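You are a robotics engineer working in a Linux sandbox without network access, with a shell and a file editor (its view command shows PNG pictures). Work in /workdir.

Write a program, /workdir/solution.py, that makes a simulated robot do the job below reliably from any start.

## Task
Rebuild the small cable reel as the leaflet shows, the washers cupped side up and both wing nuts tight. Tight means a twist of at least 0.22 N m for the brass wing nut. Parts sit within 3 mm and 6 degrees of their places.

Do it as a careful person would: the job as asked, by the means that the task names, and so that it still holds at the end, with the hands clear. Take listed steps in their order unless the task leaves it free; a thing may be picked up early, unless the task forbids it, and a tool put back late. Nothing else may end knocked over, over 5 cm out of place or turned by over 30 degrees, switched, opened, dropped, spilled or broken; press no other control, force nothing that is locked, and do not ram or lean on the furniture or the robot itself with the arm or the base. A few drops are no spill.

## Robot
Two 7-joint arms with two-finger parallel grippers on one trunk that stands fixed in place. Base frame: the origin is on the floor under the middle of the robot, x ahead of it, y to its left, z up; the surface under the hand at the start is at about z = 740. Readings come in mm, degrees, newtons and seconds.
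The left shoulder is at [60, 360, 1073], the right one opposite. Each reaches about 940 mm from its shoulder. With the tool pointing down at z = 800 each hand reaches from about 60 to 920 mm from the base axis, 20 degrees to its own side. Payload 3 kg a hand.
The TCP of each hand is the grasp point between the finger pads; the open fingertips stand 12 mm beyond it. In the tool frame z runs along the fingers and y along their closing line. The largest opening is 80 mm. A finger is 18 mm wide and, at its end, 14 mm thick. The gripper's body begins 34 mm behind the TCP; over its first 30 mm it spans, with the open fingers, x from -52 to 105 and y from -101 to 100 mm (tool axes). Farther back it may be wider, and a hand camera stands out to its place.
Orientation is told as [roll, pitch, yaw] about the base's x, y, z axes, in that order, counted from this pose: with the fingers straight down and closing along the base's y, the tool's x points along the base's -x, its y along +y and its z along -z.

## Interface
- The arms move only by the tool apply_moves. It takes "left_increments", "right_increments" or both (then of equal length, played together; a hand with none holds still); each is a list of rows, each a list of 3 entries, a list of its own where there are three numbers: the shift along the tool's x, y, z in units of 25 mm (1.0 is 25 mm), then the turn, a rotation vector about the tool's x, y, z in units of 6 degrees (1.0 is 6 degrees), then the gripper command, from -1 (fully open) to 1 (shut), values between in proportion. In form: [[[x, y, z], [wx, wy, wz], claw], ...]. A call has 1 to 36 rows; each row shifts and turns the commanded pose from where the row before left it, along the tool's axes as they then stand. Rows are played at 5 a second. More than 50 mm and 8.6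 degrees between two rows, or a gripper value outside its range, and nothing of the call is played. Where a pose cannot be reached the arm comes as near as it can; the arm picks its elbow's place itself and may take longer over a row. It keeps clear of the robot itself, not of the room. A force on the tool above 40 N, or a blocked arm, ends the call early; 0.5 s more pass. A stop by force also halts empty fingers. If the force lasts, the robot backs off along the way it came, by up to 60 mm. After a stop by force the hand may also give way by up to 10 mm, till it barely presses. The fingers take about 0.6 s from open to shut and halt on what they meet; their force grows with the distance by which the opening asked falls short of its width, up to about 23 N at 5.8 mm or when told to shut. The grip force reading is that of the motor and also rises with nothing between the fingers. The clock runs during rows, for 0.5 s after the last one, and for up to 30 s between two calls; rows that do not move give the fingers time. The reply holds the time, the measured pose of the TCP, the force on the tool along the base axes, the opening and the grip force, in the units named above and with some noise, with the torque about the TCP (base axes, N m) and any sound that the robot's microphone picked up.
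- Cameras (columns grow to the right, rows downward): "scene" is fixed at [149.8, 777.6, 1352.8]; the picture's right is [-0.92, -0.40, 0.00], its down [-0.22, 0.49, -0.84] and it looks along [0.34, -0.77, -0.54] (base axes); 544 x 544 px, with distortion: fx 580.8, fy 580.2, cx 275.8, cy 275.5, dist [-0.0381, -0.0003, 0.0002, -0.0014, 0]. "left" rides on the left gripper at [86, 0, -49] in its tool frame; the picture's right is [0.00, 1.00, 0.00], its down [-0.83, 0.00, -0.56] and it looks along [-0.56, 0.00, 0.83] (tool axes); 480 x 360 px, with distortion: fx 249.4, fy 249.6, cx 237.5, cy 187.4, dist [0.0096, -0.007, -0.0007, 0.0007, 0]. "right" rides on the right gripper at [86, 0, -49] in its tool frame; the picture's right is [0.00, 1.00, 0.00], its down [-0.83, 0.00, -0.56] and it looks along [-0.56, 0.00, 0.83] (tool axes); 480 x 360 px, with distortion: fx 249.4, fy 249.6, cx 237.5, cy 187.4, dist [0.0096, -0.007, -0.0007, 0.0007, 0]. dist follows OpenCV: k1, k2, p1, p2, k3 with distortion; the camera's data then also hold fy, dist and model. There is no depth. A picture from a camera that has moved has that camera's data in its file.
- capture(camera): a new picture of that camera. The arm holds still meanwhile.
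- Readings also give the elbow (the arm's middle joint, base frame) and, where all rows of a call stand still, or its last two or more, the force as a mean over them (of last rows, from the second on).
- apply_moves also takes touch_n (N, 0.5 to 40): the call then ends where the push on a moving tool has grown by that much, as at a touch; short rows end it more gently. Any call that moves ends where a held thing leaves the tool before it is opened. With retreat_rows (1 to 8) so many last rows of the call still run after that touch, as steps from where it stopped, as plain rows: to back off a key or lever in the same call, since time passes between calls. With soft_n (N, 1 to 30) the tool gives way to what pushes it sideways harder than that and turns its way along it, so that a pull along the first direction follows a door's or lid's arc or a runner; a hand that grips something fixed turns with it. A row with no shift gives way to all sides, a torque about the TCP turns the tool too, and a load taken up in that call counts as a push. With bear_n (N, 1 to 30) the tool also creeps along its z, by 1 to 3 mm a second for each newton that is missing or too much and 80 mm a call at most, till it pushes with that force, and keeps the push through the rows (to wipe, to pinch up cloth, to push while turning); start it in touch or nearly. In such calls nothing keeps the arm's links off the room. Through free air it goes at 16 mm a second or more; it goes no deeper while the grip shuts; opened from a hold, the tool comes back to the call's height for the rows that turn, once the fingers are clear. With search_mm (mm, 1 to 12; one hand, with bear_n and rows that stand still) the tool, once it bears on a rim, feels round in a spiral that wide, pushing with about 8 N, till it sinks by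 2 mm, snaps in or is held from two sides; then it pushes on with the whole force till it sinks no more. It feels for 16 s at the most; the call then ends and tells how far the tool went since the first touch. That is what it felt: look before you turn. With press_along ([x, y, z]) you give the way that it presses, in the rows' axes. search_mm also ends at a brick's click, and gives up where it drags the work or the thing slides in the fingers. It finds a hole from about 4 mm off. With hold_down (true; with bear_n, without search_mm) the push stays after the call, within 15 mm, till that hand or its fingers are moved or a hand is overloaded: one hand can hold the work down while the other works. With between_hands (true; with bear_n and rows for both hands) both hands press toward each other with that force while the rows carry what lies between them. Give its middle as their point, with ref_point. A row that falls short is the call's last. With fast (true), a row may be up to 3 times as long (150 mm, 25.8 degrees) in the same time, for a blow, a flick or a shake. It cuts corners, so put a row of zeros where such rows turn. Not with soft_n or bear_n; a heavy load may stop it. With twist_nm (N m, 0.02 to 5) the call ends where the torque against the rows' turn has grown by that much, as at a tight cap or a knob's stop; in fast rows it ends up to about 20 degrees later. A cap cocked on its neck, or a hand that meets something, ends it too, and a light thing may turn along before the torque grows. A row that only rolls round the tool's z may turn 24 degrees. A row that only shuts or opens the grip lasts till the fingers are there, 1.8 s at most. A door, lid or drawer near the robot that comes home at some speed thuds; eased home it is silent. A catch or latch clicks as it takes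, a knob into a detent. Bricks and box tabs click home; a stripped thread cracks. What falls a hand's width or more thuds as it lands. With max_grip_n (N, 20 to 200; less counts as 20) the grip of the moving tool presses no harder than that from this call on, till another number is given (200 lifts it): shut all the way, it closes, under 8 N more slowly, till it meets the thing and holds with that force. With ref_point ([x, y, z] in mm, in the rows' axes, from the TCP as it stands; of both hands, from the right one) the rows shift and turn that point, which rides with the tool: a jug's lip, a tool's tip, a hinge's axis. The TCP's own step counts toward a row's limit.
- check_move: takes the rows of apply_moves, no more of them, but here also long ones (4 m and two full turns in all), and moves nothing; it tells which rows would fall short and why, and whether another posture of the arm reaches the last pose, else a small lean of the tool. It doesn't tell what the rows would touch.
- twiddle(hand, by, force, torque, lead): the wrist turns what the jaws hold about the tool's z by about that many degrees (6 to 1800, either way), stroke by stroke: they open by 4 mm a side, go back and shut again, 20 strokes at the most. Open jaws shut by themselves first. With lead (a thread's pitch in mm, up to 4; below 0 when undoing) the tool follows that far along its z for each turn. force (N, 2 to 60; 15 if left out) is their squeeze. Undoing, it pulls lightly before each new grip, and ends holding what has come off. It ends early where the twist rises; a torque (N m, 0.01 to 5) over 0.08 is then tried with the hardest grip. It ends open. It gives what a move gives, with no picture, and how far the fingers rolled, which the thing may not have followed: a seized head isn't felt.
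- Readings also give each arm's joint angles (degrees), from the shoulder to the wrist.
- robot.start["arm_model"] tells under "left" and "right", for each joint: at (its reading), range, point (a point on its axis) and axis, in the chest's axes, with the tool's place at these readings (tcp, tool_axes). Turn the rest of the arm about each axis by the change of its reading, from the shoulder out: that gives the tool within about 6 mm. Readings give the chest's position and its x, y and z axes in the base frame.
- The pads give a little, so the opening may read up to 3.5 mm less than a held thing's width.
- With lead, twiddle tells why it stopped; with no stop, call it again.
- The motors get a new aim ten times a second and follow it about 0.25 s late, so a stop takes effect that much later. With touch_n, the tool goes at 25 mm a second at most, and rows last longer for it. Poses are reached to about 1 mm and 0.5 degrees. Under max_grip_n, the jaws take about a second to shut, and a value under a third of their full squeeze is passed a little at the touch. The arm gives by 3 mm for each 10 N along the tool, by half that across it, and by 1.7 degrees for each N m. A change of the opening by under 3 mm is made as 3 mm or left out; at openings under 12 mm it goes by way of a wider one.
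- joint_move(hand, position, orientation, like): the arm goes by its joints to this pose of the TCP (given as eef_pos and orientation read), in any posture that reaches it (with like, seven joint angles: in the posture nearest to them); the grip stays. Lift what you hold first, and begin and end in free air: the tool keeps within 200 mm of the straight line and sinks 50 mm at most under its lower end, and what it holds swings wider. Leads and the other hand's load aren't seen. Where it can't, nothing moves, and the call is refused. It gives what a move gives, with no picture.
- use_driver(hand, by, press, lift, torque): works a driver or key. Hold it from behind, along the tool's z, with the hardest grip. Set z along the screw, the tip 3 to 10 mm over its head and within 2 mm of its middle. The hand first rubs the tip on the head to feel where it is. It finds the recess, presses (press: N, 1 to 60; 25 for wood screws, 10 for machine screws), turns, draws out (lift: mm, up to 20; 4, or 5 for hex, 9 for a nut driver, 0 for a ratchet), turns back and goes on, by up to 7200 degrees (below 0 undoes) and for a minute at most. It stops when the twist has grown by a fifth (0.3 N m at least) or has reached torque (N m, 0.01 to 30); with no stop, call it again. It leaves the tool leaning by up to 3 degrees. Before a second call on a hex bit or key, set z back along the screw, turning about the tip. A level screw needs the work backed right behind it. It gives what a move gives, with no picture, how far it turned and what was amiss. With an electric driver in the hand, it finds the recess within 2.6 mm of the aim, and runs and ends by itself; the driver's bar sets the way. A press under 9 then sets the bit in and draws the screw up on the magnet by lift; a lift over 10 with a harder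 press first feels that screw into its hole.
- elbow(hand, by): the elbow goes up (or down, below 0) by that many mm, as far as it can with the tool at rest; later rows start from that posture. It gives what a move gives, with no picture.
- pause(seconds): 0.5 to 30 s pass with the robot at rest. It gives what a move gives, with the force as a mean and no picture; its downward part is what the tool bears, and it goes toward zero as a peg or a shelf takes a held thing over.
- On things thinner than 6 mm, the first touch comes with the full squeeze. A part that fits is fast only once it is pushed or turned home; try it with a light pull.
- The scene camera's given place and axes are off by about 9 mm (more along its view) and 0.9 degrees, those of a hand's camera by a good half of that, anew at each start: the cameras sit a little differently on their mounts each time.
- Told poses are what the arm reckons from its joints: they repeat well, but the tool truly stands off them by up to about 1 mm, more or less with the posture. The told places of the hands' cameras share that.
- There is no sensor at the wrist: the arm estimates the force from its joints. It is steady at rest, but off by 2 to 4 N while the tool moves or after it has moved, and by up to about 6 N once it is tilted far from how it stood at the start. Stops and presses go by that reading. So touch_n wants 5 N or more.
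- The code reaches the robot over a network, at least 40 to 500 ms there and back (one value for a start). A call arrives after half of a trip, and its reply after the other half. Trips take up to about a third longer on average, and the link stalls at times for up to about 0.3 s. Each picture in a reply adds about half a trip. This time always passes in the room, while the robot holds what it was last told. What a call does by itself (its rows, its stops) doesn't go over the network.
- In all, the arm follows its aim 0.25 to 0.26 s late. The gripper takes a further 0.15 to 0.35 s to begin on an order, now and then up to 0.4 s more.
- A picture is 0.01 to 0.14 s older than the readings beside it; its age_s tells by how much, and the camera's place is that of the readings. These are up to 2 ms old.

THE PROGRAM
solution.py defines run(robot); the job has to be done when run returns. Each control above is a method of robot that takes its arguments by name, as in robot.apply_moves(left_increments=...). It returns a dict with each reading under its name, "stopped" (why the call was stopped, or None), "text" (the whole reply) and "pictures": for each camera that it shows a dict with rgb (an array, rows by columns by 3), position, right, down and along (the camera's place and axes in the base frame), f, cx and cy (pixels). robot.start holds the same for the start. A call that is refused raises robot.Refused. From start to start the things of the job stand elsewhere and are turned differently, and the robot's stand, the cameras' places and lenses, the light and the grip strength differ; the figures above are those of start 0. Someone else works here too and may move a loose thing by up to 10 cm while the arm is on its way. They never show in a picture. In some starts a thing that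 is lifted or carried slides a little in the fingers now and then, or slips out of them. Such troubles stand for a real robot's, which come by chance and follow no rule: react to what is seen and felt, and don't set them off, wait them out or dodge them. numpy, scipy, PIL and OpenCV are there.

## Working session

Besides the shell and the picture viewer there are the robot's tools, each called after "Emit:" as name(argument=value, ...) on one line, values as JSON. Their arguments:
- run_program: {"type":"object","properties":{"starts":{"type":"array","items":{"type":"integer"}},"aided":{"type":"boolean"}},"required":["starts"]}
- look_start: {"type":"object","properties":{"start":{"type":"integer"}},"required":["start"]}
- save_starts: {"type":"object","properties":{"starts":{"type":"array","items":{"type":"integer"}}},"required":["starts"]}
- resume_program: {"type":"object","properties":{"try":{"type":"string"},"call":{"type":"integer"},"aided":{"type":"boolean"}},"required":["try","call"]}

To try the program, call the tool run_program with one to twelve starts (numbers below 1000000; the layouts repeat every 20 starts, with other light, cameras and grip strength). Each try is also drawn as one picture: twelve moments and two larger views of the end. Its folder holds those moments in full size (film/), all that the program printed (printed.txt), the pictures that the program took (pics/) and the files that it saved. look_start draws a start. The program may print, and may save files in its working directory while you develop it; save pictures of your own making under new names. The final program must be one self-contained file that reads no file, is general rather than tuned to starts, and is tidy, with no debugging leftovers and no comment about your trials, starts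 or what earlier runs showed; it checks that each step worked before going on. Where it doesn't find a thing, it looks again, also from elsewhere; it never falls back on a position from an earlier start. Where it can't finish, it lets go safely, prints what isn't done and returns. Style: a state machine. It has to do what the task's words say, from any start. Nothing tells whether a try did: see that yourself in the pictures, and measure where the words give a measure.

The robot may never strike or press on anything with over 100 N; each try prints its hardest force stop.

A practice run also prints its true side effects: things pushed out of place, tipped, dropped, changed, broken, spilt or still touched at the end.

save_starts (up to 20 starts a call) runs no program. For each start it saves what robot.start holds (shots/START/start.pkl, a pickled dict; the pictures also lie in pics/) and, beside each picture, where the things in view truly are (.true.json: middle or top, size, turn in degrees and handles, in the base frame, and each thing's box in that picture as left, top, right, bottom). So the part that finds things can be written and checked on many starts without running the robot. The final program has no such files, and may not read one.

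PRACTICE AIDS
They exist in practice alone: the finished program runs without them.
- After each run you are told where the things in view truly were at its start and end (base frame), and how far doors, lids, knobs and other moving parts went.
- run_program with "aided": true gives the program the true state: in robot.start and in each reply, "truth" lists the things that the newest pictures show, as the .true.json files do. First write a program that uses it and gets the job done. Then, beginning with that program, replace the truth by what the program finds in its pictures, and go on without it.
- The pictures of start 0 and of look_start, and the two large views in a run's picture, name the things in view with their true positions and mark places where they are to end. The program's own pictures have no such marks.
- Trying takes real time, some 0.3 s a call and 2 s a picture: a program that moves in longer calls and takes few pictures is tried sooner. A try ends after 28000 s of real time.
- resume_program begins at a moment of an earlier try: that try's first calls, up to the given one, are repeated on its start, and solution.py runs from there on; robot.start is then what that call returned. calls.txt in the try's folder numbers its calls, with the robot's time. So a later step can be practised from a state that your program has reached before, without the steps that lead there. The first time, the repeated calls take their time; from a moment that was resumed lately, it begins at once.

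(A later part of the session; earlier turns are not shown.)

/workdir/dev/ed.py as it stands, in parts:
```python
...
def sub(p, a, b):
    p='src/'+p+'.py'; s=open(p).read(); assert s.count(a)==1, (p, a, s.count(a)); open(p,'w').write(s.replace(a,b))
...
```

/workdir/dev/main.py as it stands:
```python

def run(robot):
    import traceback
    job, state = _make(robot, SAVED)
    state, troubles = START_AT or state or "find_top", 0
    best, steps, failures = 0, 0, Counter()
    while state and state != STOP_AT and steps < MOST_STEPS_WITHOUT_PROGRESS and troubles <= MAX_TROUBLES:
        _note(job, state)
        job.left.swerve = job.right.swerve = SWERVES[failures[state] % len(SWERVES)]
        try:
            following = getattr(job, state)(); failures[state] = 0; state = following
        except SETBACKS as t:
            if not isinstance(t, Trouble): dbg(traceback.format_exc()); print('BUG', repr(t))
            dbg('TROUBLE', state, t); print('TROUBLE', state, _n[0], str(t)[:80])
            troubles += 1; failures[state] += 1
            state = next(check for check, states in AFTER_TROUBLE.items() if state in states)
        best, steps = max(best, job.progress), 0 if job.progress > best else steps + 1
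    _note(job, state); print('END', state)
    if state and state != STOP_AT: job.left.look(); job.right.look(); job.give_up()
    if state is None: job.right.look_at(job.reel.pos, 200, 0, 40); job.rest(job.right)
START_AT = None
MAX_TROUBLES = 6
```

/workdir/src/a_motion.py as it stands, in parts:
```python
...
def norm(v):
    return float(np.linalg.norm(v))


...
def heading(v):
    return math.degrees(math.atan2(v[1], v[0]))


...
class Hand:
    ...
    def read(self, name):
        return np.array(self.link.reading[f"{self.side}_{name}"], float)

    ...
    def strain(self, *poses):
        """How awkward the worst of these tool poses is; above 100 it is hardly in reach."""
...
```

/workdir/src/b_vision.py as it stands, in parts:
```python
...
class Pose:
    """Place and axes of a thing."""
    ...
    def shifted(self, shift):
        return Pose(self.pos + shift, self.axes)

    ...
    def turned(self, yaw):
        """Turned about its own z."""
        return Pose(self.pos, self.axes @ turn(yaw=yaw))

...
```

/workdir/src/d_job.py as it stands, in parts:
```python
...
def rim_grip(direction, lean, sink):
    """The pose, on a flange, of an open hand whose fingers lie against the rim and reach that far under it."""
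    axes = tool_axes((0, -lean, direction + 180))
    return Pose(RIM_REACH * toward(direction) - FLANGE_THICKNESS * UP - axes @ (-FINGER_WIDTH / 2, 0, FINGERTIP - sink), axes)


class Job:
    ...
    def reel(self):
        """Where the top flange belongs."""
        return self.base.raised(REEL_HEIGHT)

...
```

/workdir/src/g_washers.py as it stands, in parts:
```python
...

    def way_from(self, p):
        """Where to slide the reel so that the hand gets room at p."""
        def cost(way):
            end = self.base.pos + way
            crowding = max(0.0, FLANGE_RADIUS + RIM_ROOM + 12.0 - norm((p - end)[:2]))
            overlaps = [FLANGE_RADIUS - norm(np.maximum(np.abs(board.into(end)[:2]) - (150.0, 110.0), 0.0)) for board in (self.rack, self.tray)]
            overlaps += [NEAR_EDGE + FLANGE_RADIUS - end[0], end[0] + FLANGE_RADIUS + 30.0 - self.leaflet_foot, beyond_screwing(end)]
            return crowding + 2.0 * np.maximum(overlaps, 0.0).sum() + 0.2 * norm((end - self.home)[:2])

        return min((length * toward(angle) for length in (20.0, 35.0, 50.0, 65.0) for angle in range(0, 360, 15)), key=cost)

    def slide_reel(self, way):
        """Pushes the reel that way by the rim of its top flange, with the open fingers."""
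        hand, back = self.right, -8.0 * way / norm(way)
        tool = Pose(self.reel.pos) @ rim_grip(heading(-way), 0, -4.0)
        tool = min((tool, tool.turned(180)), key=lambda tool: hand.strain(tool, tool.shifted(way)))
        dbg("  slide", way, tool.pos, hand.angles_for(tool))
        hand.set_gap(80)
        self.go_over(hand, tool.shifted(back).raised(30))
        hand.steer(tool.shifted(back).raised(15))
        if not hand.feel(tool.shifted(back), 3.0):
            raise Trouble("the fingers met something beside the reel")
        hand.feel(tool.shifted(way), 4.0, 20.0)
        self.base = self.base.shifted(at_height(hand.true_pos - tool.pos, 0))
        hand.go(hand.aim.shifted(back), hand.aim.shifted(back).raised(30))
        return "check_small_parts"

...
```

```bash
cd /workdir; cat src/h_nuts.py src/i_run.py; cat src/f_top.py
```

```text
    # ------------------------------------------------------------ wing nuts

    def round_nuts(self, numbers):
        """Solids that take in the nuts on these bolts, however they are turned."""
        return [np.vstack([disc(self.bolt_tip(k) + rise * UP, radius) for rise, radius in ((-15, 11.0), (-4, 21.0), (12, 21.0))]) for k in numbers]

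    def spot_nut(self, view, within=math.inf):
        """Notes where the view shows a loose wing nut no farther than that from the reel's middle, and what lies beside it."""
        relief = self.relief()
        places = [relief.hit(view, pixel, 8.0) for pixel, _ in brass_patches(view, 40, known=self.round_nuts(self.nuts_on))]
        places = [p for p in places if norm((p - self.base.pos)[:2]) < within and p[0] < self.base.pos[0] + 260.0]
        dbg("  nuts", places)
        if places:
            places.sort(key=lambda p: norm(p - self.stand_top))
            self.place, self.beside = places[0], [disc(p + 14 * UP, NUT_SPAN / 2) for p in places[1:]]
        return bool(places)

    def find_nut(self):
        if not any(map(self.spot_nut, self.searching())):
            raise Trouble("no wing nut is to be seen")
        return "take_nut"

    def close_views(self, place):
        """Two views of a wing nut from different sides, from where little of it is hidden."""
        hand, relief, tools = self.right, self.relief(), {}
        for yaw in range(-135, 136, 30):
            tools[yaw] = hand.viewpoint(place, 150, hand.easy_yaw(place) + yaw, 30)
            while relief.room(tools[yaw], hand.gap) < 10.0:
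                tools[yaw] = tools[yaw].shifted(-10.0 * tools[yaw].axes @ CAMERA_AXIS)
        costs = {yaw: relief.hidden(tool, disc(place, 15.0)) + 0.02 * abs(yaw) + 0.1 * max(0.0, hand.stretch(tool) - EASY_STRETCH) for yaw, tool in tools.items()}
        pairs = [(a, b) for a, b in itertools.combinations(tools, 2) if 60 <= b - a <= 120]
        for yaw in min(pairs, key=lambda pair: costs[pair[0]] + costs[pair[1]] + 0.1 * abs(pair[1] - pair[0] - 90) + 0.01 * abs(sum(pair))):
            self.go_over(hand, tools[yaw])
            yield hand.look()

    def silhouettes(self, views, place, level):
        """What the views show of the brass at this place, without the tips of the bolts and the nuts that sit elsewhere."""
        tips = [np.vstack([disc(self.bolt_tip(k) - depth * UP, 4.5) for depth in (0, 4)]) for k in (0, 1)]
        others = self.round_nuts(k for k in self.nuts_on if norm(self.bolt_tip(k) - place) > 10.0)
        return [Silhouette(view, place, 30.0, level, others).without(tips + others) for view in views]

    def sits_on_bolt(self, nut, number):
        offset = nut.pos - self.bolt_tip(number)
        return nut.tilt < 20.0 and norm(offset[:2]) < 5.0 and offset[2] < -4.5

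    def nut_grips(self, nut):
        """Ways to take the nut from above: cost, tool pose, width, opening, how far the fingers reach past it, and the next state."""
        hand, relief = self.right, self.relief(*self.beside)
        tips = ((-NUT_SPAN / 2, 0, WING_TIP_HEIGHT), (NUT_SPAN / 2, 0, WING_TIP_HEIGHT))
        leans = (0, -8, -14, -20, -26) if nut.tilt > 12 else (0,)
        ways = [(tips, 9.0, offset, roll, lean, 2 * abs(offset) + 10 * (1 - roll)) for offset in (0, -4, 4) for roll in (1.0, 0.5, 0.0) for lean in leans]
        if 70 < nut.tilt < 105:
            ways += [(((0, 0, 0), (0, 0, 16.5)), spare, 0, 0.0, 0, 36 - spare) for spare in (16.0, 11.0)]
        if nut.tilt > 30:
            ways += [(((side * 20.3, 0, 14.2), (side * 12.0, 0, 20.4)), 9.0, 0, 0.0, 0, 45) for side in (-1, 1)]
        for (ends, spare, offset, roll, lean, bother), flip in itertools.product(ways, (90, -90)):
            a, b = nut.out(ends)
            axes = tool_axes((0, 0, heading(b - a) + flip))
            along = (b - a) @ axes
            axes = axes @ turn(roll=np.clip(roll * math.degrees(math.atan(along[2] / along[1])), -35, 35)) @ turn(pitch=lean)
            width, askew = np.abs((b - a) @ axes)[1:]
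            deepest = Pose((a + b) / 2, axes) @ Pose((offset, 0, askew / 2 + 10.0 - FINGERTIP))
            depth = next((d for d in np.arange(10.0, 1.9, -0.5) if relief.room(deepest.backed(10.0 - d), width, width + spare) >= 0), None)
            if depth is None:
                continue
            errand, pitch = "lay_nut", upright_pitch(nut.axes[:, 2] @ axes)
            if ends is tips and -20 < pitch < STEEPEST_PITCH + 26:
                errand = "set_nut" if nut.tilt < 12 else "stand_nut"
                bother += 0.8 * max(0.0, pitch - STEEPEST_PITCH - 10)
            tool = deepest.backed(10.0 - depth)
            cost = bother + 70 * (errand == "lay_nut") + 0.2 * abs(lean) + 2 * askew - 6 * min(depth, 6.0) + hand.strain(tool)
            yield cost, tool, width, width + spare, depth, errand

    def take_nut(self):
        hand = self.right
        nuts = find_nuts(self.silhouettes(list(self.close_views(self.place)), self.place, BRASS))
        self.nuts_on = [k for k in (0, 1) if k in self.nuts_on or any(self.sits_on_bolt(nut, k) for nut in nuts)]
        nuts = [nut for nut in nuts if not any(self.sits_on_bolt(nut, k) for k in (0, 1))]
        if not nuts:
            return self.next_small_part()
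        nut = max(nuts, key=lambda nut: nut.out(NUT_MIDDLE)[2] - 0.1 * norm(nut.pos - self.place))
        self.beside = self.beside + nut_parts(*(other for other in nuts if other is not nut))
        grips = list(self.nut_grips(nut))
        if not grips and self.is_under_rim(nut.out(NUT_MIDDLE)):
            return self.slide_reel(self.way_from(nut.out(NUT_MIDDLE)))
        if not grips:
            return self.shove(nut.out(np.vstack(NUT_PARTS)))
        _, tool, width, opening, depth, errand = min(grips, key=lambda grip: grip[0])
        dbg("  nut grip", _, tool.pos, 180 - tool.tilt, width, depth, errand)
        hand.set_gap(opening)
        self.go_over(hand, tool.backed(32))
        seen = self.sight_nut_again(nut)
        tool = tool.shifted(at_height(seen.out(NUT_MIDDLE) - nut.out(NUT_MIDDLE), 0))
        hand.steer(tool.backed(depth + 16))
        hand.sink(tool.backed(-1.0 if depth < 5 else 0.7), 2.0, 5.0)
        dbg("  down", hand.true_pos - tool.pos)
        if hand.true_pos[2] > tool.pos[2] + max(2.5, depth - 1.5):
            raise Trouble("the fingers met something over the wing nut")
        self.grip(hand, seen, width, errand)
        dbg("  gap", hand.gap)
        hand.go(hand.aim.backed(10), hand.aim.backed(10).raised(15), step=10)
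        return errand

    def sight_nut_again(self, nut):
        """The nut's pose as seen from just above it, if it shows clearly from there."""
        with suppress(Trouble):
            seen, misfit = fit_nut([Silhouette(self.right.look(), nut.out(NUT_MIDDLE), 10.0)], nut, (1, 1, 1, 2, 2, 2))
            dbg("  nut seen", seen.pos - nut.pos, misfit)
            nut = seen if misfit < 0.2 else nut
        return nut

    def sight_held_nut(self, view):
        """Corrects the nut's place in the hand, if enough of it shows. Upright, it can only have slid down or toward a finger."""
        guess = view.tool @ self.held
        if view.hand.gap < 3.0:
            raise Trouble("the wing nut has left the fingers")
        if self.width > NUT_SPAN - 5.0:
            nut, misfit = fit_nut([Silhouette(view, guess.out(NUT_MIDDLE), 20.0)], guess, (2, 2, 2, 8, 8, 8) if guess.tilt > 12 else (1, 0.02, 3, 1, 1, 1))
            held = view.tool.inverse() @ nut
            dbg("  held nut", held.pos, held.axes[:, 2], held.axes[:, 0], misfit)
            if misfit < 0.35:
                self.held = held

    def lay_nut(self):
        """Lays the nut on the stand with its lower wing over the edge, where the fingers get at the tips of both wings.

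        It may tumble off there, so the side toward the reel is avoided.
        """
        hand, relief = self.right, self.relief()
        self.sight_held_nut(hand.look())
        bore = TOOL_DOWN @ self.held.axes[:, 2]
        axes = spin(np.cross(bore, UP) / norm(np.cross(bore, UP)) * np.clip(-math.degrees(math.asin(bore[2])), -30, 30)) @ TOOL_DOWN
        plans = []
        for yaw in range(0, 360, 10):
            tool = Pose((0, 0, 0), turn(yaw=yaw) @ axes)
            nut = tool @ self.held
            wing = -np.sign(nut.axes[2, 0]) * nut.axes[:, 0]
            tool = tool.shifted(self.stand_top + (STAND_RADIUS - 12.5) * toward(heading(wing)) + 8 * UP - nut.out((0, 0, 14)))
            down = -np.sign(nut.axes[2, 1]) * nut.axes[:, 1]
            regrip = np.c_[nut.axes[:, 2], np.cross(down, nut.axes[:, 2]), down] @ turn(pitch=-20)
            regrip = Pose((tool @ self.held).out((0, 0, WING_TIP_HEIGHT)), regrip)
            reelward = max(0.0, toward(heading(wing)) @ toward(heading(self.base.pos - self.stand_top)))
            plans.append((2 * hand.strain(regrip) + max(0.0, -5.0 - relief.room(regrip, 50.0)) + 15.0 * reelward, tool))
        return self.put_nut_on_stand(plans)

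    def put_nut_on_stand(self, plans):
        self.place = self.lower_onto_stand(plans, NUT_PARTS[0], np.vstack(NUT_PARTS)).out(NUT_MIDDLE)
        return "take_nut"

    def stand_nut(self):
        self.sight_held_nut(self.right.look())
        return self.put_nut_on_stand(self.tipping_plans(min(STEEPEST_PITCH, upright_pitch(self.held.axes[:, 2])), 20.0))

    def set_nut(self):
        hand, number = self.right, min({0, 1} - set(self.nuts_on))
        yaw = hand.easy_yaw(self.base.pos) + 15
        self.held = Pose(self.held.pos, [[0, 1, 0], [1, 0, 0], [0, 0, -1]])
        self.sight_held_nut(hand.look())
        self.go_over(hand, self.over_bolt(number, 28, yaw))
        view = hand.look()
        self.sight_held_nut(view)
        self.sight_reel(view, [block(view.tool @ self.held, (-20, -9, -1), (20, 9, 22))])
        hand.steer(self.over_bolt(number, 12, yaw))
        self.slip_over(hand, lambda rise: self.over_bolt(number, rise, yaw), 3.0, -5.0, -9.0, 5.0)
        dbg("  nut off", (hand.tool @ self.held).pos - self.bolt_tip(number))
        self.release(hand, 14.0)
        self.nuts_on.append(number)
        return "run_down"

    def sight_nut_on_bolt(self, number):
        """Where the nut is on its bolt, and which way its wings point; None if it does not plainly sit there."""
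        self.right.set_gap(NUT_SPAN + 14)
        views = list(self.close_views(self.bolt_tip(number)))
        self.sight_reel(views[1])
        tip = self.bolt_tip(number)
        silhouettes = self.silhouettes(views, tip, PALE_BRASS)
        guess = min((Pose(tip - 13 * UP, yaw=yaw) for yaw in range(0, 180, 15)), key=partial(nut_misfit, silhouettes))
        nut, misfit = fit_nut(silhouettes, guess, (1, 1, 5, 1, 1, 20))
        dbg("  nut on bolt", nut.pos - tip, nut.tilt, nut.yaw, wrap(nut.yaw - self.base.yaw, 180), misfit)
        return Pose(at_height((tip + nut.pos) / 2, nut.pos[2]), yaw=nut.yaw) if misfit < 0.3 and self.sits_on_bolt(nut, number) else None

    def clamp_nut(self, hand, foot, yaw):
        """Takes the nut by its barrel, so that the fingers' edges drive the wings."""
        tool = Pose(foot + (FINGERTIP + 6.5) * UP, tool_axes((0, 0, yaw)))
        hand.go(tool)
        hand.steer(tool)
        hand.open_to(0)
        if abs(hand.gap - 14.5) > 3:
            raise Trouble("the fingers are not on the nut's barrel")

    def reel_swing(self, hand):
        """Keeps track of the reel while the hand is at a nut; gives how far it has turned along since the last look."""
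        seen, share = fit(Flange(), [hand.look()], self.reel, (4, 4, 0.5, 0, 0, 6), (14, 8, 4, 2, 1.5), [block(self.reel, (-55, -21, 0), (55, 21, 24))])
        dbg("  swing", seen.pos - self.reel.pos, wrap(seen.yaw - self.reel.yaw), share)
        if share < 0.4:
            raise Trouble("the reel has slipped")
        swing, self.base = wrap(self.base.yaw - seen.yaw), seen.at(self.base.pos[2])
        return swing

    def spin_nut(self, hand, end, step):
        """Turns the nut on to the end, that far between two looks, and keeps the reel from straying; False if it takes the reel along."""
        while hand.angles[2] > end + 1:
            swing, stray = min(step, hand.angles[2] - end), (self.base.pos - self.home)[:2]
            back = -np.clip(norm(stray) - MOST_SLIDE, 0.0, 1.5 * swing / 180) * toward(heading(stray))
            hand.go(hand.aim.turned(swing / 2).shifted(back / 2), hand.aim.turned(swing).shifted(back - THREAD_LEAD * swing / 360 * UP))
            self.idle_twists.append(hand.read("torque")[2])
            if self.reel_swing(hand) > 6.0:
                return False
        return True

    def twist_home(self, hand, end):
        """Turns the nut on in short steps and presses the reel on the table meanwhile; True if it gets tight.

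        The press is straight down, and lighter than what makes the fingers slide down the barrel.
        A nut that drags the pressed reel round with it is tight, whatever the arm feels.
        """
        press = hand.read("ft_force") + np.clip(0.5 * hand.read("grasp_force"), 11.0, 18.0) * UP
        lowest = hand.true_pos[2] - 1.6

        def twist_after(swing):
            hand.go(hand.aim.shifted((hand.read("ft_force") - press) / ARM_STIFFNESS).turned(swing))
            dbg("  twist", swing, hand.read("torque")[2] - np.median(self.idle_twists), hand.read("ft_force") - press, hand.true_pos[2] - lowest)
            return hand.read("torque")[2] - np.median(self.idle_twists)

        twists, swings, tight = [twist_after(0), twist_after(0)], [0.0], False
        self.reel_swing(hand)
        while not tight and hand.angles[2] > end + 1 and hand.true_pos[2] > lowest:
            twists.append(twist_after(4 if twists[-1] > SNUG_TWIST else 8))
            swings.append(self.reel_swing(hand) if twists[-1] > SNUG_TWIST else 0.0)
            tight = np.median(twists[-3:]) >= FIRM_TWIST or (sum(swings[-2:]) > 3.0 and np.mean(twists[-2:]) > TIGHT_TWIST)
        for _ in range(3):
            if twists[-1] > SNUG_TWIST:
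                twists.append(twist_after(-1.5))
        hand.go(hand.aim.at(hand.true_pos[2]))
        return tight

    def screw(self, number, nut, runs_freely):
        """Turns the nut, half a turn at a time, till it is tight."""
        hand = self.right
        easy, yaw, seat = hand.easy_yaw(nut.pos), nut.yaw + 5, self.base.pos[2] + NUT_SEAT
        offset, slack = at_height(nut.pos - self.bolt_tip(number), 0), nut.pos[2] - seat
        for stroke in range(24):
            start = easy + 65 + wrap(yaw - easy - 65, 180)
            end = max(start - 180, easy - 145)
            foot = at_height(self.bolt_tip(number) + offset, seat + max(slack, 0.0))
            if stroke == 0:
                self.go_over(hand, Pose(foot + 50 * UP, tool_axes((0, 0, start))))
            self.clamp_nut(hand, foot, start)
            if runs_freely and slack > 1.7:
                runs_freely, tight = self.spin_nut(hand, end, 180 if slack > 3.0 else 30), False
            else:
                tight = self.twist_home(hand, end)
            dbg("  stroke", stroke, slack, hand.true_pos, hand.read("ft_force"), hand.read("torque")[2], hand.gap, hand.read("grasp_force"))
            hand.open_to(NUT_SPAN + 14)
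            if tight:
                hand.go(hand.aim.raised(45))
                return
            yaw = hand.angles[2]
            slack -= THREAD_LEAD * (start - yaw) / 360
        raise Trouble("the nut does not come down")

    def sight_seated_nut(self, number):
        """The pose of a nut that counts as tight; if it is not down on its washer, it no longer does."""
        nut = self.sight_nut_on_bolt(number)
        if nut is None or nut.pos[2] > self.base.pos[2] + NUT_SEAT + 1.8:
            self.nuts_tight = [k for k in self.nuts_tight if k != number]
            raise Trouble("a wing nut is not down on its washer")
        return nut

    def run_down(self):
        number = min(set(self.nuts_on) - set(self.nuts_tight))
        nut = self.sight_nut_on_bolt(number)
        if nut is None:
            self.nuts_on.remove(number)
            self.place, self.beside = self.bolt_tip(number), []
            return "take_nut"
        self.screw(number, nut, True)
        self.locate_reel(self.right)
        self.sight_seated_nut(number)
        self.nuts_tight.append(number)
        return self.next_small_part()

    def tighten(self):
        """Tries both nuts again, with the fingers clear of the washers and the reel drawn together."""
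        for number in self.nuts_tight:
            self.screw(number, self.sight_seated_nut(number), False)
        return "finish"

    def finish(self):
        self.locate_reel(self.right)
        stray = at_height(self.base.pos - self.home, 0)
        if norm(stray) > MOST_SLIDE + 8.0:
            return self.slide_reel((MOST_SLIDE - 5.0 - norm(stray)) * toward(heading(stray)))
        for number in (0, 1):
            self.sight_seated_nut(number)
        self.rest(self.right)
        print("The reel is rebuilt and both wing nuts are tight.")
        return None

    # ------------------------------------------------------------ giving up

    @property
    def progress(self):
        return sum(map(bool, (self.top, self.base, self.top_on))) + sum(map(len, (self.filled, self.washers_on, self.nuts_on, self.nuts_tight)))

    def set_down(self):
        """Lowers whatever a hand still holds onto its board, and lets go there."""
        if self.held:
            hand, spot = (self.right, self.stand_top) if self.top_on else (self.left, self.rack.pos)
            tool = Pose(spot + FINGERTIP * UP, tool_axes((0, 0, hand.easy_yaw(spot))))
            hand.travel(hand.drawn_in(tool.at(TURNING_HEIGHT)), TURNING_HEIGHT)
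            hand.feel(tool)
            self.release(hand, 20.0)
        return "check_staves"

    def give_up(self):
        for step in (self.put_top_back, self.set_down, *(partial(move, hand) for move in (self.back_off, self.rest) for hand in (self.left, self.right))):
            with suppress(*SETBACKS):
                step()
        undone = [(6 - len(self.filled), "stave(s) to set"), (1 - self.top_on, "top flange to put on"), (2 - len(self.washers_on), "washer(s) to lay"),
                  (2 - len(self.nuts_tight), "wing nut(s) to tighten"), (1, "last check to pass")]
        print("Not done:", ", ".join(f"{count} {what}" for count, what in undone if count))


SETBACKS = (Trouble, ValueError, ArithmeticError, cv2.error)
AFTER_TROUBLE = {
    "find_top": ("find_top",),
    "find_base": ("find_base",),
    "check_staves": ("check_staves", "find_rack", "take_stave", "set_stave", "find_stave", "fetch_stave", "rack_stave", "drag_stave", "set_down"),
    "check_top": ("check_top", "take_top", "set_top"),
    "check_small_parts": ("check_small_parts", "put_down", "find_washer", "take_washer", "set_washer", "tip_washer", "flip_washer",
                          "find_nut", "take_nut", "lay_nut", "stand_nut", "set_nut", "run_down", "tighten", "finish"),
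}
MOST_STEPS_WITHOUT_PROGRESS = 45
# A state that fails time after time takes its looks from other sides.
SWERVES = (0.0, 0.0, -25.0, 25.0, -50.0, 50.0)


def run(robot):
    job, state = Job(robot), "find_top"
    best, steps, failures = 0, 0, Counter()
    while state and steps < MOST_STEPS_WITHOUT_PROGRESS:
        job.left.swerve = job.right.swerve = SWERVES[failures[state] % len(SWERVES)]
        try:
            following = getattr(job, state)()
            failures[state] = 0
        except SETBACKS as trouble:
            print(f"{state}: {trouble}")
            following = next(check for check, states in AFTER_TROUBLE.items() if state in states)
            failures[state] += 1
        state, best, steps = following, max(best, job.progress), 0 if job.progress > best else steps + 1
    if state:
        job.give_up()

    # ------------------------------------------------------------ top flange

    def plan_top(self, start, ends):
        """The best way to carry the flange to one of these poses: its cost, the hands' poses on the flange, and that pose."""
        sink = 8.0 if start.pos[2] > LOOSE_FACE - 15.0 else -2.0

        def cost(hand, grip, end):
            tools = [start @ grip, end @ grip]
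            lifted = [tool.raised(TOP_TRAVEL - flange.pos[2]) for tool, flange in zip(tools, (start, end))]
            outline = tools[0].out([(105, 25, -40), (105, -25, -40), (35, 100, -40), (35, -100, -40), (35, 60, -40), (35, -60, -40)])
            crowding = max(0.0, 92.0 - np.linalg.norm(outline[:, :2] - self.base.pos[:2], axis=1).min())
            swing = hand.angles_for(tools[1])[2] - hand.angles_for(tools[0])[2]
            wound = abs(swing - wrap(end.yaw - start.yaw)) > 90
            return hand.strain(*tools, *lifted) + 6.0 * crowding + 1000.0 * wound

        def choices(hand, middle, end):
            for direction in range(0, 360, 6):
                if all(abs(wrap(flange.yaw + direction - middle)) <= 80 for flange in (start, end)):
                    grips = [(rim_grip(direction, lean, sink), bother) for lean, bother in RIM_LEANS.items()]
                    yield from ((cost(hand, grip, end) + bother, direction, grip) for grip, bother in grips)

        def nearness(grips, flange):
            wrists = [flange.out(grip.backed(WRIST_BEHIND).pos)[:2] for grip in grips]
            return min(off_segment(wrists[0], SHOULDER["right"][:2], wrists[1]), off_segment(wrists[1], SHOULDER["left"][:2], wrists[0]))

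        plans = []
        for end in ends:
            for left, right in itertools.product(choices(self.left, 90, end), choices(self.right, -90, end)):
                askew, grips = abs(wrap(left[1] - right[1] - 180)), (left[2], right[2])
                if askew <= 18:
                    near = min(nearness(grips, flange) for flange in (start, end))
                    plans.append((left[0] + right[0] + 2.0 * askew + 1.5 * max(0.0, 230.0 - near), grips, end))
        return min(plans, key=lambda plan: plan[0], default=(math.inf, None, None))

    @property
    def top_is_over_reel(self):
        return norm(self.top.pos[:2] - self.base.pos[:2]) < FLANGE_RADIUS

    def plan_carry(self):
        """The hands' poses on the flange and where to take it.

        That is onto the reel or, if that is too awkward, round on its stand first. From a wrong place on the reel it goes back to its stand.
        """
        if self.top_is_over_reel:
            ends = [Pose(at_height(self.stand, LOOSE_FACE), yaw=self.top.yaw + swing) for swing in (-60, -30, 0, 30, 60)]
            return self.plan_top(Pose(self.top.pos, yaw=self.top.yaw), ends)[1:]
        seats = (self.reel, self.reel.turned(180))
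        cost, grips, end = self.plan_top(self.top, seats)
        for swing in (-50, -25, 25, 50) if cost > 90.0 else ():
            first = self.plan_top(self.top, [self.top.turned(swing)])
            worst = max(first[0], self.plan_top(self.top.turned(swing), seats)[0]) + 40.0
            if worst < cost:
                cost, grips, end = worst, *first[1:]
        dbg("  top plan", cost, end in seats, [heading((self.top @ g).pos - self.top.pos) for g in grips], [180 - g.tilt for g in grips], wrap(end.yaw - self.top.yaw))
        return grips, end

    def sight_top(self, view, guess, freedom):
        top, share = fit(Flange(holes=True), [view], guess, freedom, (8, 5, 3, 2, 1.5))
        dbg("  top seen", top.pos - guess.pos, rotvec_of(top.axes @ guess.axes.T), round(share, 2))
        if share < 0.5:
            raise Trouble("the top flange is not where it should be")
        return top

    def take_top(self):
        hands = (self.left, self.right)
        grips, end = self.plan_carry()
        pair = Pair(hands, grips, Pose(at_height(self.top.pos, TOP_TRAVEL + 20), yaw=self.top.yaw), 12.0, 180 * round(wrap(end.yaw - self.reel.yaw) / 180))
        for hand, tool in reversed(list(zip(hands, pair.tools(pair.aim, pair.spread)))):
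            hand.set_gap(80)
            hand.travel(tool, tool.pos[2] + 30)
        seen = [self.sight_top(hand.look(), self.top, (6, 6, 4, 3, 3, 4) if self.top_is_over_reel else (6, 6, 1, 0, 0, 4)) for hand in hands]
        pair.grips = [grip.raised(top.axes[2, :2] @ grip.pos[:2]) for grip, top in zip(grips, seen)]
        self.top, self.pair = between(*seen), pair
        pair.go(self.top.at(pair.aim.pos[2]), self.top.raised(25), step=25)
        pair.go(pair.led(self.top), step=5, touch_n=8)
        pair.go(pair.led(self.top), spread=1.0, step=4)
        pair.go(pair.led(self.top), spread=-5.0, step=2)
        pair.go(pair.aim.raised(15), step=5)
        dbg("  squeeze", pair.squeeze)
        if pair.squeeze < 2.0:
            raise Trouble("the flange is not between the hands")
        if norm(end.pos - self.reel.pos) < 1.0:
            return "set_top"
        self.top = end
        return "check_top"

    def set_top(self):
        pair = self.pair

        def seat(rise):
            return self.reel.raised(rise).turned(pair.half_turn)

        tips = BOLT_LENGTH - STAVE_BODY
        pair.go(pair.aim.at(TOP_TRAVEL), seat(0).at(TOP_TRAVEL), seat(tips + 8))
        dbg("  squeeze", pair.squeeze)
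        if pair.squeeze < 2.0:
            raise Trouble("the flange has left the hands")
        hidden = [block(pair.flange, (-100, -100, -13), (100, 100, 1))]
        sightings = [fit(Drum(), [hand.look()], self.base, (6, 6, 2, 0, 0, 4), (8, 5, 3, 2, 1.5), hidden) for hand in pair.hands]
        dbg("  base seen", [(base.pos - self.base.pos, round(base.yaw - self.base.yaw, 2), round(share, 2)) for base, share in sightings])
        if min(share for _, share in sightings) < 0.4:
            raise Trouble("the reel is not where it was")
        self.base = between(*[base for base, _ in sightings]).at(self.base.pos[2])
        for rise in (tips + 4, tips + 3):
            pair.go(pair.led(seat(rise)), step=4)
        squeeze = pair.squeeze
        pair.carry(pair.led(seat(tips - 7)), step=2)
        dbg("  lag", pair.flange.pos - seat(tips - 7).pos, squeeze, pair.squeeze)
        if pair.flange.pos[2] > seat(tips - 4.5).pos[2] or pair.squeeze < squeeze - 1.5:
            pair.go(pair.aim.raised(15), step=4)
            raise Trouble("the flange does not go over the bolts")
        pair.carry(pair.led(seat(14)), step=4)
        pair.carry(pair.led(seat(-2)), step=2)
        dbg("  lag", pair.flange.pos - seat(0).pos, [hand.read("ft_force") for hand in pair.hands])
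        self.draw_reel_nearer()
        self.let_go_of_top()
        seen = [self.sight_top(hand.look(), seat(0), (3, 3, 3, 2, 2, 2)) for hand in pair.hands]
        if np.mean([top.pos[2] for top in seen]) > self.reel.pos[2] + 2.0:
            raise Trouble("the flange is not down on the staves")
        self.top_on = True
        self.rest(self.left)
        return "find_washer"

    def draw_reel_nearer(self):
        """Slides the reel a little toward the right arm, if that would not get round its bolts."""
        beyond = beyond_screwing(self.base.pos)
        if beyond > 0:
            before = self.pair.flange.pos
            self.pair.carry(self.pair.aim.shifted(-min(beyond, MOST_SLIDE) * toward(self.right.bearing(before))), step=4)
            self.base = self.base.shifted(at_height(self.pair.flange.pos - before, 0))

    def let_go_of_top(self):
        pair, self.pair = self.pair, None
        pair.carry(pair.aim.raised(2), spread=12, step=3)
        pair.go(pair.aim.at(TOP_TRAVEL + 30), step=20)

    def put_top_back(self):
        pair = self.pair
        if pair and pair.squeeze > 1.2:
            pair.go(pair.aim.at(TOP_TRAVEL), self.top.at(TOP_TRAVEL), self.top.raised(12))
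            pair.carry(pair.led(self.top.raised(-2)), step=2)
        if pair:
            self.let_go_of_top()

    def check_top(self):
        self.put_top_back()
        for hand in (self.left, self.right):
            self.rest(hand)
        view = self.right.look_at(self.reel.pos, 280, self.right.bearing(self.reel.pos), 15)
        top = find_flange(view, self.reel.raised(5), 200.0) or find_flange(view, self.reel.raised(22), 200.0, tilt=6.0)
        if top is None:
            top, view = self.locate_top()
            view = self.right.look_at(top.pos, 240, self.right.bearing(top.pos), 15)
            top = fit(Flange(), [view], top, (6, 6, 6, 0, 0, 4))[0]
        self.top = along_holes([view], top)
        dbg("  top located", self.top.pos - self.reel.pos, self.top.yaw)
        if not self.top_is_over_reel:
            self.rest(self.right)
            return "check_staves"
        if self.top.pos[2] > self.reel.pos[2] + 2.0:
            self.rest(self.right)
            return "take_top"
        self.top_on = True
        return "find_washer"
```

```bash
cd /workdir; cat src/d_job.py; cat dev/build.sh dev/final.sh dev/lg.sh; cat runs/063_start110/state213.txt | cut -c1-1500
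```

```text
# ---------------------------------------------------------------- the job

BASE_FACE = TABLE + BASE_HEIGHT
BOARD_FACE = TABLE + BOARD_HEIGHT
LOOSE_FACE = TABLE + STAND_HEIGHT + FLANGE_THICKNESS
REEL_HEIGHT = STAVE_BODY + FLANGE_THICKNESS
STAVE_LIFT = BOLT_LENGTH + TENON_LENGTH + 18.0
CLEAR_HEIGHT = BASE_FACE + BOLT_LENGTH + 45.0
TURNING_HEIGHT = CLEAR_HEIGHT + 70.0
TOP_TRAVEL = BASE_FACE + BOLT_LENGTH + FLANGE_THICKNESS + 20.0
NUT_SEAT = BOLT_LENGTH - 15.4
RIM_REACH = math.sqrt(FLANGE_RADIUS ** 2 - 40.0 ** 2)
# Between upright fingers a flange slides down and between steeply leaning ones up, so those leans cost more.
RIM_LEANS = {0: 60.0, 8: 0.0, 16: 8.0, 24: 100.0}
ARM_STIFFNESS = vec(13.0, 13.0, 2.7)
THREAD_LEAD = 1.25
SNUG_TWIST, TIGHT_TWIST, FIRM_TWIST = 0.13, 0.22, 0.40
STEEPEST_PITCH, SCREWING_REACH, MOST_SLIDE, RIM_ROOM = 56.0, 770.0, 35.0, 62.0
CAMERA_FREEDOM = (6, 6, 6, 1, 1, 1)
REST = {"left": Pose((580, 490, 1030), TOOL_DOWN), "right": Pose((510, -340, 1010), TOOL_DOWN)}
LOOKOUTS = {"left": [(550, 170), (600, 0), (550, 330), (720, 150), (420, 50)],
            "right": [(550, -270), (700, -270), (430, -300), (550, -100)]}
RACK_LOOKOUTS = [(550, 300), (700, 280), (430, 280), (550, 420), (550, 170)]
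SEARCH = np.array([radius * toward(angle) for radius, step in ((0.0, 360), (0.9, 90), (1.7, 45)) for angle in range(0, 360, step)])


def between(a, b):
    return Pose((a.pos + b.pos) / 2, yaw=a.yaw + wrap(b.yaw - a.yaw) / 2)


def upright_pitch(axis):
    """The hand's pitch at which this axis, given in the tool's frame, points up."""
    return math.degrees(math.atan2(axis[0], -axis[2]))


def beyond_screwing(p):
    """By how much a reel at p is too far away for the right arm to get round its bolts."""
    return norm((p - SHOULDER["right"])[:2]) + BOLT_OFFSET - SCREWING_REACH


def rim_grip(direction, lean, sink):
    """The pose, on a flange, of an open hand whose fingers lie against the rim and reach that far under it."""
    axes = tool_axes((0, -lean, direction + 180))
    return Pose(RIM_REACH * toward(direction) - FLANGE_THICKNESS * UP - axes @ (-FINGER_WIDTH / 2, 0, FINGERTIP - sink), axes)


class Job:
    """The state machine: each state is a method that gives the name of the next one."""

    def __init__(self, robot):
        self.link = Link(robot)
        self.left, self.right = Hand(self.link, "left"), Hand(self.link, "right")
        self.base = self.home = self.top = self.rack = self.tray = self.stand = self.pair = self.leaflet_foot = None
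        self.stock, self.filled, self.top_on = [], [], False
        self.covered_places, self.covered_slots, self.searches = [], [], 0
        self.washers_on, self.nuts_on, self.nuts_tight = [], [], []
        self.held = self.errand = self.fallen = None
        self.width, self.place, self.beside, self.idle_twists = 0.0, None, [], [0.0]

    # ------------------------------------------------------------ shared means

    def lookouts(self, hand, first=None):
        for x, y in ([] if first is None else [first[:2]]) + LOOKOUTS[hand.side]:
            yield hand.look_at(vec(x, y, TABLE), 436, 0, 20)

    def rest(self, hand):
        hand.travel(REST[hand.side], CLEAR_HEIGHT + 60)

    def relief(self, *others):
        """All that is known to stand on the table, and behind it a slope where the leaflet leans."""
        solids = [disc(self.base.pos, FLANGE_RADIUS + 1), *others]
        solids += [disc(self.reel.pos if self.top_on else self.top.pos, FLANGE_RADIUS + 1)]
        solids += [disc(self.bolt_tip(k), 5.0) for k in (0, 1)]
        solids += [disc(self.washer_seat(k).pos, WASHER_RADIUS + 1) for k in self.washers_on]
        solids += [disc(self.bolt_tip(k) + 13 * UP, NUT_SPAN / 2 + 1) for k in self.nuts_on]
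        staves = [slot_pose(self.base, k) for k in self.filled if not self.top_on] + [rack_poses(self.rack)[k] for k in self.stock]
        solids += [slab(stave, 7.5, 24.5, STAVE_BODY + TENON_LENGTH) for stave in staves]
        solids += [slab(self.rack, 151, 111)] + [slab(self.rack @ Pose((x, 0, 0)), 18, 103, RACK_HEIGHT) for x in (-60, 60)]
        if self.tray:
            solids += [slab(self.tray, 151.5, 111.5), disc(self.stand_top, STAND_RADIUS + 1.5)]
            solids += [disc(self.tray.out(top), radius) for top, radius in PEGS]
        behind = max(self.leaflet_foot, max(solid[:, 0].max() for solid in solids) + 15.0)
        solids += [slab(Pose((behind + 120.0, self.base.pos[1], TABLE)), 120.0 - 0.5 * rise, 360.0, rise + 20.0) for rise in range(0, 200, 20)]
        return Relief(solids)

    @property
    def reel(self):
        """Where the top flange belongs."""
        return self.base.raised(REEL_HEIGHT)

    @property
    def stand_top(self):
        return self.tray.out((STAND_PLACE, 0, STAND_HEIGHT - BOARD_HEIGHT))

    def bolt_tip(self, number):
        return bolt_pose(self.base, number).pos + BOLT_LENGTH * UP

    def grip(self, hand, thing, width, errand):
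        """Shuts the fingers on the thing; errand is the state that is to carry it on."""
        hand.open_to(0)
        if not width - 5.0 < hand.gap < width + 2.5:
            raise Trouble(f"the fingers are {hand.gap:.0f} mm apart, not {width:.0f} mm")
        self.held, self.width, self.errand = hand.tool.inverse() @ thing, width, errand

    def sight_held(self, view, model, freedom, least_share, blocks=()):
        """Corrects the thing's place in the fingers, where it may have slid; False if it does not show."""
        guesses = [(view.tool @ self.held).raised(-slide) for slide in sorted(np.arange(-3.0, 12.5, 1.5), key=abs)]
        thing, share = best_fit(model, [view], guesses, freedom, (4, 2, 1.5), blocks)
        dbg("  held seen", guesses[0].into(thing.pos), rotvec_of(guesses[0].axes.T @ thing.axes), round(share, 2))
        if share > least_share:
            self.held = view.tool.inverse() @ thing
        return share > least_share

    def release(self, hand, extra=10.0):
        hand.open_to(self.width + extra)
        self.held = None

    def back_off(self, hand):
        """Lifts the hand clear; unless it still carries something, it opens first. An arm that was at its limits takes an easy posture."""
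        was_stuck, hand.is_stuck = hand.is_stuck, False
        hand.play(hand.still(3))
        if self.held is None or hand.gap < 3.0:
            self.held = None
            hand.open_to(hand.gap + 14.0)
        hand.rise(TURNING_HEIGHT, 15)
        if was_stuck:
            hand.unwind(hand.aim)
        if self.held is None:
            hand.set_gap(80)

    def slip_over(self, hand, pose_at, above, enough, below, force, spread=1.0):
        """Lowers the held thing from above to below; where it meets an edge before it is low enough, tries beside that place.

        The thing creeps up in the fingers with each touch, so a later try has to get clearly lower than those before it.
        """
        low_enough = pose_at(enough).pos[2]
        for offset in spread * SEARCH:
            hand.steer(pose_at(above).shifted(offset))
            hand.feel(pose_at(below).shifted(offset), 1.5, force)
            dbg("  off", hand.true_pos - pose_at(below).pos)
            if hand.gap < self.width - 5.0:
                raise Trouble("the part has left the fingers")
            if hand.true_pos[2] < low_enough:
                return
            low_enough = min(low_enough, hand.true_pos[2] - 3.0)
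            hand.go(hand.aim.at(pose_at(above).pos[2]))
        raise Trouble("the part does not slip into its place")

    def locate_reel(self, hand):
        """Finds the reel anew; gives a view of it from straight above, or past the stave that the hand holds."""
        rise, model = (REEL_HEIGHT, Flange()) if self.top_on else (0.0, OpenReel(self.filled))
        blind = self.held is not None and not self.top_on
        for distance, aside in ((330, 180), (330, 150), (440, 200), (330, 180)):
            face, yaw = self.base.raised(rise), hand.steep_yaw(self.base.pos)
            leftward = toward(wrap(yaw, 180) + 90)
            view = hand.look_at(face.pos + blind * aside * leftward, distance - rise / 2, yaw, 4, TURNING_HEIGHT + 50 * blind)
            seen = find_flange(view, face, 260.0, model, stave_blocks(view.tool @ self.held) if blind else ())
            dbg("  reel located", seen and (seen.pos - face.pos, wrap(seen.yaw - face.yaw)))
            if seen:
                self.base = seen.at(self.base.pos[2])
                if norm(self.base.pos[:2] - face.pos[:2]) < 25.0:
                    return view
        raise Trouble("the reel is not to be seen")

    # ------------------------------------------------------------ first look

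    def calibrate(self, hand, flange, first_view, stations):
        """Corrects the place and the colours of the hand's camera, from several views of a flange."""
        bearing = hand.bearing(flange.pos)
        views = [first_view] + [hand.look_at(flange.pos, distance, bearing + yaw, slant) for yaw, slant, distance in stations]
        flange = agree(views, flange)
        flange, share = fit(Flange(), views, flange, (20, 20, 10, 0, 0, 10), (10, 6, 3, 2, 1.5), camera_freedom=CAMERA_FREEDOM)
        if share < 0.55:
            hand.camera_fix = np.zeros(6)
            raise Trouble(f"the views of the {hand.side} camera do not agree")
        ring = disc(flange.pos, 82.0)
        grey = np.array([np.median([views[-1].sample(views[-1].log[..., c], ring)]) for c in range(3)], np.float32)
        hand.colour_cast = hand.colour_cast + grey - grey.mean()
        return flange, views

    def locate_top(self):
        """The loose flange, on its stand or off it, and the view that shows it."""
        for view in self.lookouts(self.right, self.top and self.top.pos):
            for height in (LOOSE_FACE, BOARD_FACE + FLANGE_THICKNESS):
                top = find_flange(view, Pose((600, -250, height)), 420.0)
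                if top and top.pos[1] < (self.base.pos[1] if self.base else 0.0) - 120.0:
                    return top, view
        raise Trouble("the loose flange is not to be seen")

    def find_top(self):
        top, view = self.locate_top()
        top, views = self.calibrate(self.right, top, view, ((-30, 15, 240), (30, 42, 260), (140, 22, 230)))
        top = along_holes(views[1:], top)
        self.top = fit(Flange(holes=True), views, top, (20, 20, 10, 0, 0, 10), (2, 1.5), camera_freedom=CAMERA_FREEDOM)[0]
        dbg("top", self.top.pos, self.top.yaw, self.right.camera_fix, self.right.colour_cast)
        self.stand = self.top.pos
        self.rest(self.right)
        return "find_base"

    def find_base(self):
        for view in self.lookouts(self.left):
            base = find_flange(view, Pose((600, 50, BASE_FACE)), 420.0)
            if base and norm(base.pos - self.top.pos) > 150.0:
                break
        else:
            raise Trouble("the bolted flange is not to be seen")
        base, views = self.calibrate(self.left, base, view, ((-140, 22, 260), (-20, 42, 290), (30, 15, 270)))
        base = along_bolts(views[1:], base)
        self.base = fit(Flange(), views, base, (20, 20, 10, 0, 0, 10), (2, 1.5), bolt_blocks(base), CAMERA_FREEDOM)[0]
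        self.home = self.base.pos
        self.leaflet_foot = max(bare_until(view, at_height(self.base.pos + (175, 0, 0), TABLE)) for view in views)
        dbg("base", self.leaflet_foot - self.base.pos[0], self.base.pos, self.base.yaw, self.left.camera_fix)
        return "find_rack"
#!/bin/bash
# usage: build.sh [stop_state] [state file] [extra dev file]
cd /workdir
{ cat src/*.py dev/hooks.py; echo "STOP_AT = '${1}'"; if [ -n "$2" ]; then echo "SAVED = $(cat $2)"; else echo "SAVED = None"; fi; cat dev/main.py; [ -n "$3" ] && cat $3; } > solution.py
python3 -m py_compile solution.py && echo built
#!/bin/bash
# builds the tidy final program
cd /workdir
cat src/*.py | grep -vE '^\s*dbg\(' > solution.py
python3 -m py_compile solution.py && echo final built && grep -c dbg solution.py; wc -l solution.py
#!/bin/bash
# usage: lg.sh run [width] -> notes only
grep -vE "^   #|head pan|changed by as much|approached as far as the arm can: row 1$" /workdir/runs/$1/log.txt | cut -c1-${2:-170}
{'state': 'take_washer', 'job': {'base': ('POSE', [718.2906873022566, 13.45841662814558, 757.3185504490586], [[0.36773347292044734, 0.9299312301960111, 0.0], [-0.929931230196011, 0.36773347292044734, 0.0], [0.0, 0.0, 0.9999999999999999]]), 'home': ('ARR', [744.9152495855341, 25.41872481157635, 757.57435289121]), 'top': ('POSE', [776.5275518838398, -259.0860117637352, 796.6797316571294], [[0.45260651226461046, 0.8917103481824492, 0.0], [-0.8917103481824492, 0.45260651226461046, -0.0], [-0.0, 0.0, 0.9999999999999999]]), 'rack': ('POSE', [734.191949260736, 324.6365134300776, 749.57435289121], [[0.9711240561585619, -0.238575077386851, 0.0], [0.238575077386851, 0.9711240561585619, 0.0], [0.0, 0.0, 0.9999999999999998]]), 'tray': ('POSE', [732.2905814299551, -260.47547532753987, 749.0], [[0.9999969376162147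, -0.0024748248811450493, 0.0], [0.002474824881145045, 0.9999969376162147, 0.0], [0.0, 0.0, 1.0]]), 'stand': ('ARR', [777.2904436226847, -260.36410820788836, 784.0]), 'leaflet_foot': 949.9152495855342, 'stock': [], 'filled': [0, 1, 2, 3, 4, 5], 'top_on': True, 'covered_places': [], 'covered_slots': [], 'searches': 0, 'washers_on': [0], 'nuts_on': [], 'nuts_tight': [], 'held': None, 'errand': 'set_washer', 'fallen': None, 'width': 36.0, 'place': ('ARR', [667.7024908113605, -124.58094880383442, 756.4648879762067]), 'beside': [], 'idle_twists': [0.0]}, 'hands': {'left': {'side': 'left', 'handedness': 1.0, 'camera_fix': ('ARR', [1.4990011267215229, -4.360153556219695, -10.748920707743
```

```bash
cd /workdir; cat dev/ed.py; cat > /tmp/e.py <<'EOF'
exec(open('dev/ed.py').read())
sub('g_washers','''            return crowding + 2.0 * np.maximum(overlaps, 0.0).sum() + 0.2 * norm((end - self.home)[:2])
''','''            strain = self.right.strain(self.pushing_pose(way).shifted(-8.0 * way / norm(way)))
            return crowding + 2.0 * np.maximum(overlaps, 0.0).sum() + 0.2 * norm((end - self.home)[:2]) + 0.3 * strain
''')
sub('g_washers','''    def way_from(self, p):
''','''    def pushing_pose(self, way):
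        """The pose in which the open fingers lie against the rim of the top flange, ready to push the reel that way."""
        tool = Pose(self.reel.pos) @ rim_grip(heading(-way), 0, -4.0)
        return min((tool, tool.turned(180)), key=lambda tool: self.right.strain(tool, tool.shifted(way)))

    def way_from(self, p):
''')
sub('g_washers','''        """Pushes the reel that way by the rim of its top flange, with the open fingers."""
        hand, back = self.right, -8.0 * way / norm(way)
        tool = Pose(self.reel.pos) @ rim_grip(heading(-way), 0, -4.0)
        tool = min((tool, tool.turned(180)), key=lambda tool: hand.strain(tool, tool.shifted(way)))
''','''        hand, tool, back = self.right, self.pushing_pose(way), -8.0 * way / norm(way)
''')
EOF
python3 /tmp/e.py; dev/build.sh "" runs/063_start110/state213.txt
```

```text
import os; os.chdir('/workdir')
def sub(p, a, b):
    p='src/'+p+'.py'; s=open(p).read(); assert s.count(a)==1, (p, a, s.count(a)); open(p,'w').write(s.replace(a,b))
def span(p, a, b, new):
    p='src/'+p+'.py'; s=open(p).read(); i=s.index(a); j=s.index(b,i) if b else len(s); open(p,'w').write(s[:i]+new+s[j:])
built
```

Emit:
resume_program(try="063_start110", call=213, aided=true)

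```text
start 110: the program ran to its end; ended at 1532 s after 699 calls; force stops 0; side effects: none; picture: runs/064_start110/film.png
truly, at the start (base frame, mm): bolted reel flange middle [745.0, 25.0, 803.0], turned -67.0 degrees; reel stave middle [660.0, 376.0, 801.0], turned 14.0 degrees; reel stave middle [676.0, 310.0, 801.0], turned 14.0 degrees; reel stave middle [692.0, 244.0, 801.0], turned 14.0 degrees; reel stave middle [776.0, 404.0, 801.0], turned 14.0 degrees; reel stave middle [792.0, 338.0, 801.0], turned 14.0 degrees; reel stave middle [808.0, 272.0, 801.0], turned 14.0 degrees; loose reel flange middle [777.0, -260.0, 790.0], turned -90.0 degrees; cupped washer middle [620.0, -178.0, 761.0], turned -90.0 degrees; cupped washer middle [620.0, -230.0, 761.0], turned -90.0 degrees; brass wing nut middle [711.0, -376.0, 748.0], turned -149.0 degrees; brass wing nut middle [654.0, -353.0, 757.0], turned 107.0 degrees; flange board middle [732.0, -260.0, 762.0], turned -90.0 degrees; stave board middle [734.0, 324.0, 750.0], turned -76.0 degrees
truly, at the end (base frame, mm): bolted reel flange middle [712.0, 37.0, 803.0], turned -96.0 degrees; reel stave middle [665.0, 71.0, 797.0], turned -36.0 degrees; reel stave middle [764.0, 61.0, 797.0], turned -156.0 degrees; reel stave middle [706.0, -20.0, 797.0], turned -96.0 degrees; reel stave middle [659.0, 13.0, 797.0], turned 25.0 degrees; reel stave middle [717.0, 94.0, 797.0], turned -96.0 degrees; reel stave middle [759.0, 3.0, 797.0], turned -36.0 degrees; loose reel flange middle [711.0, 37.0, 843.0], turned -96.0 degrees; cupped washer middle [708.0, 3.0, 851.0], turned -135.0 degrees; cupped washer middle [715.0, 71.0, 851.0], turned -142.0 degrees; brass wing nut middle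 [708.0, 3.0, 861.0], turned -64.0 degrees; brass wing nut middle [715.0, 71.0, 861.0], turned -108.0 degrees; flange board middle [731.0, -261.0, 762.0], turned -90.0 degrees; stave board middle [734.0, 324.0, 750.0], turned -76.0 degrees
The reel is rebuilt and both wing nuts are tight.
END None
```

```bash
cd /workdir; dev/lg.sh 064_start110 150 | grep -E "STATE|TROUBLE|slide|reel located|>>" | head -70
```

```text
STATE take_washer after call 213
  slide [-45.96  45.96   0.  ] [789.46 -57.71 853.32] [  0.   0. 135.]
STATE check_small_parts after call 218
  reel located (array([1.72, 0.41, 0.22]), -1.3325657370371005)
STATE find_washer after call 224
STATE take_washer after call 226
STATE set_washer after call 233
STATE find_nut after call 258
STATE take_nut after call 260
STATE lay_nut after call 271
STATE take_nut after call 280
STATE stand_nut after call 290
STATE take_nut after call 298
STATE set_nut after call 309
STATE run_down after call 316
  reel located (array([-0. , -0.7,  0.5]), -0.6353756478308128)
STATE find_nut after call 516
STATE take_nut after call 518
STATE lay_nut after call 528
STATE take_nut after call 536
STATE stand_nut after call 546
STATE take_nut after call 555
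STATE set_nut after call 565
STATE run_down after call 572
  reel located (array([-1.94, -0.68,  0.88]), -0.1357922687101052)
STATE tighten after call 778
STATE finish after call 836
  reel located (array([-2.15, -1.02,  0.53]), -0.09645079439269466)
  slide [ 37.3  -18.65  -0.  ] [590.76 102.5  852.56] [  0.     0.   153.44]
STATE check_small_parts after call 843
  reel located (array([-0.37, -0.04,  0.78]), -0.502912668855032)
STATE tighten after call 848
STATE finish after call 898
  reel located (array([-2.81, -2.4 ,  0.93]), -1.6321093155644917)
STATE None after call 909
```

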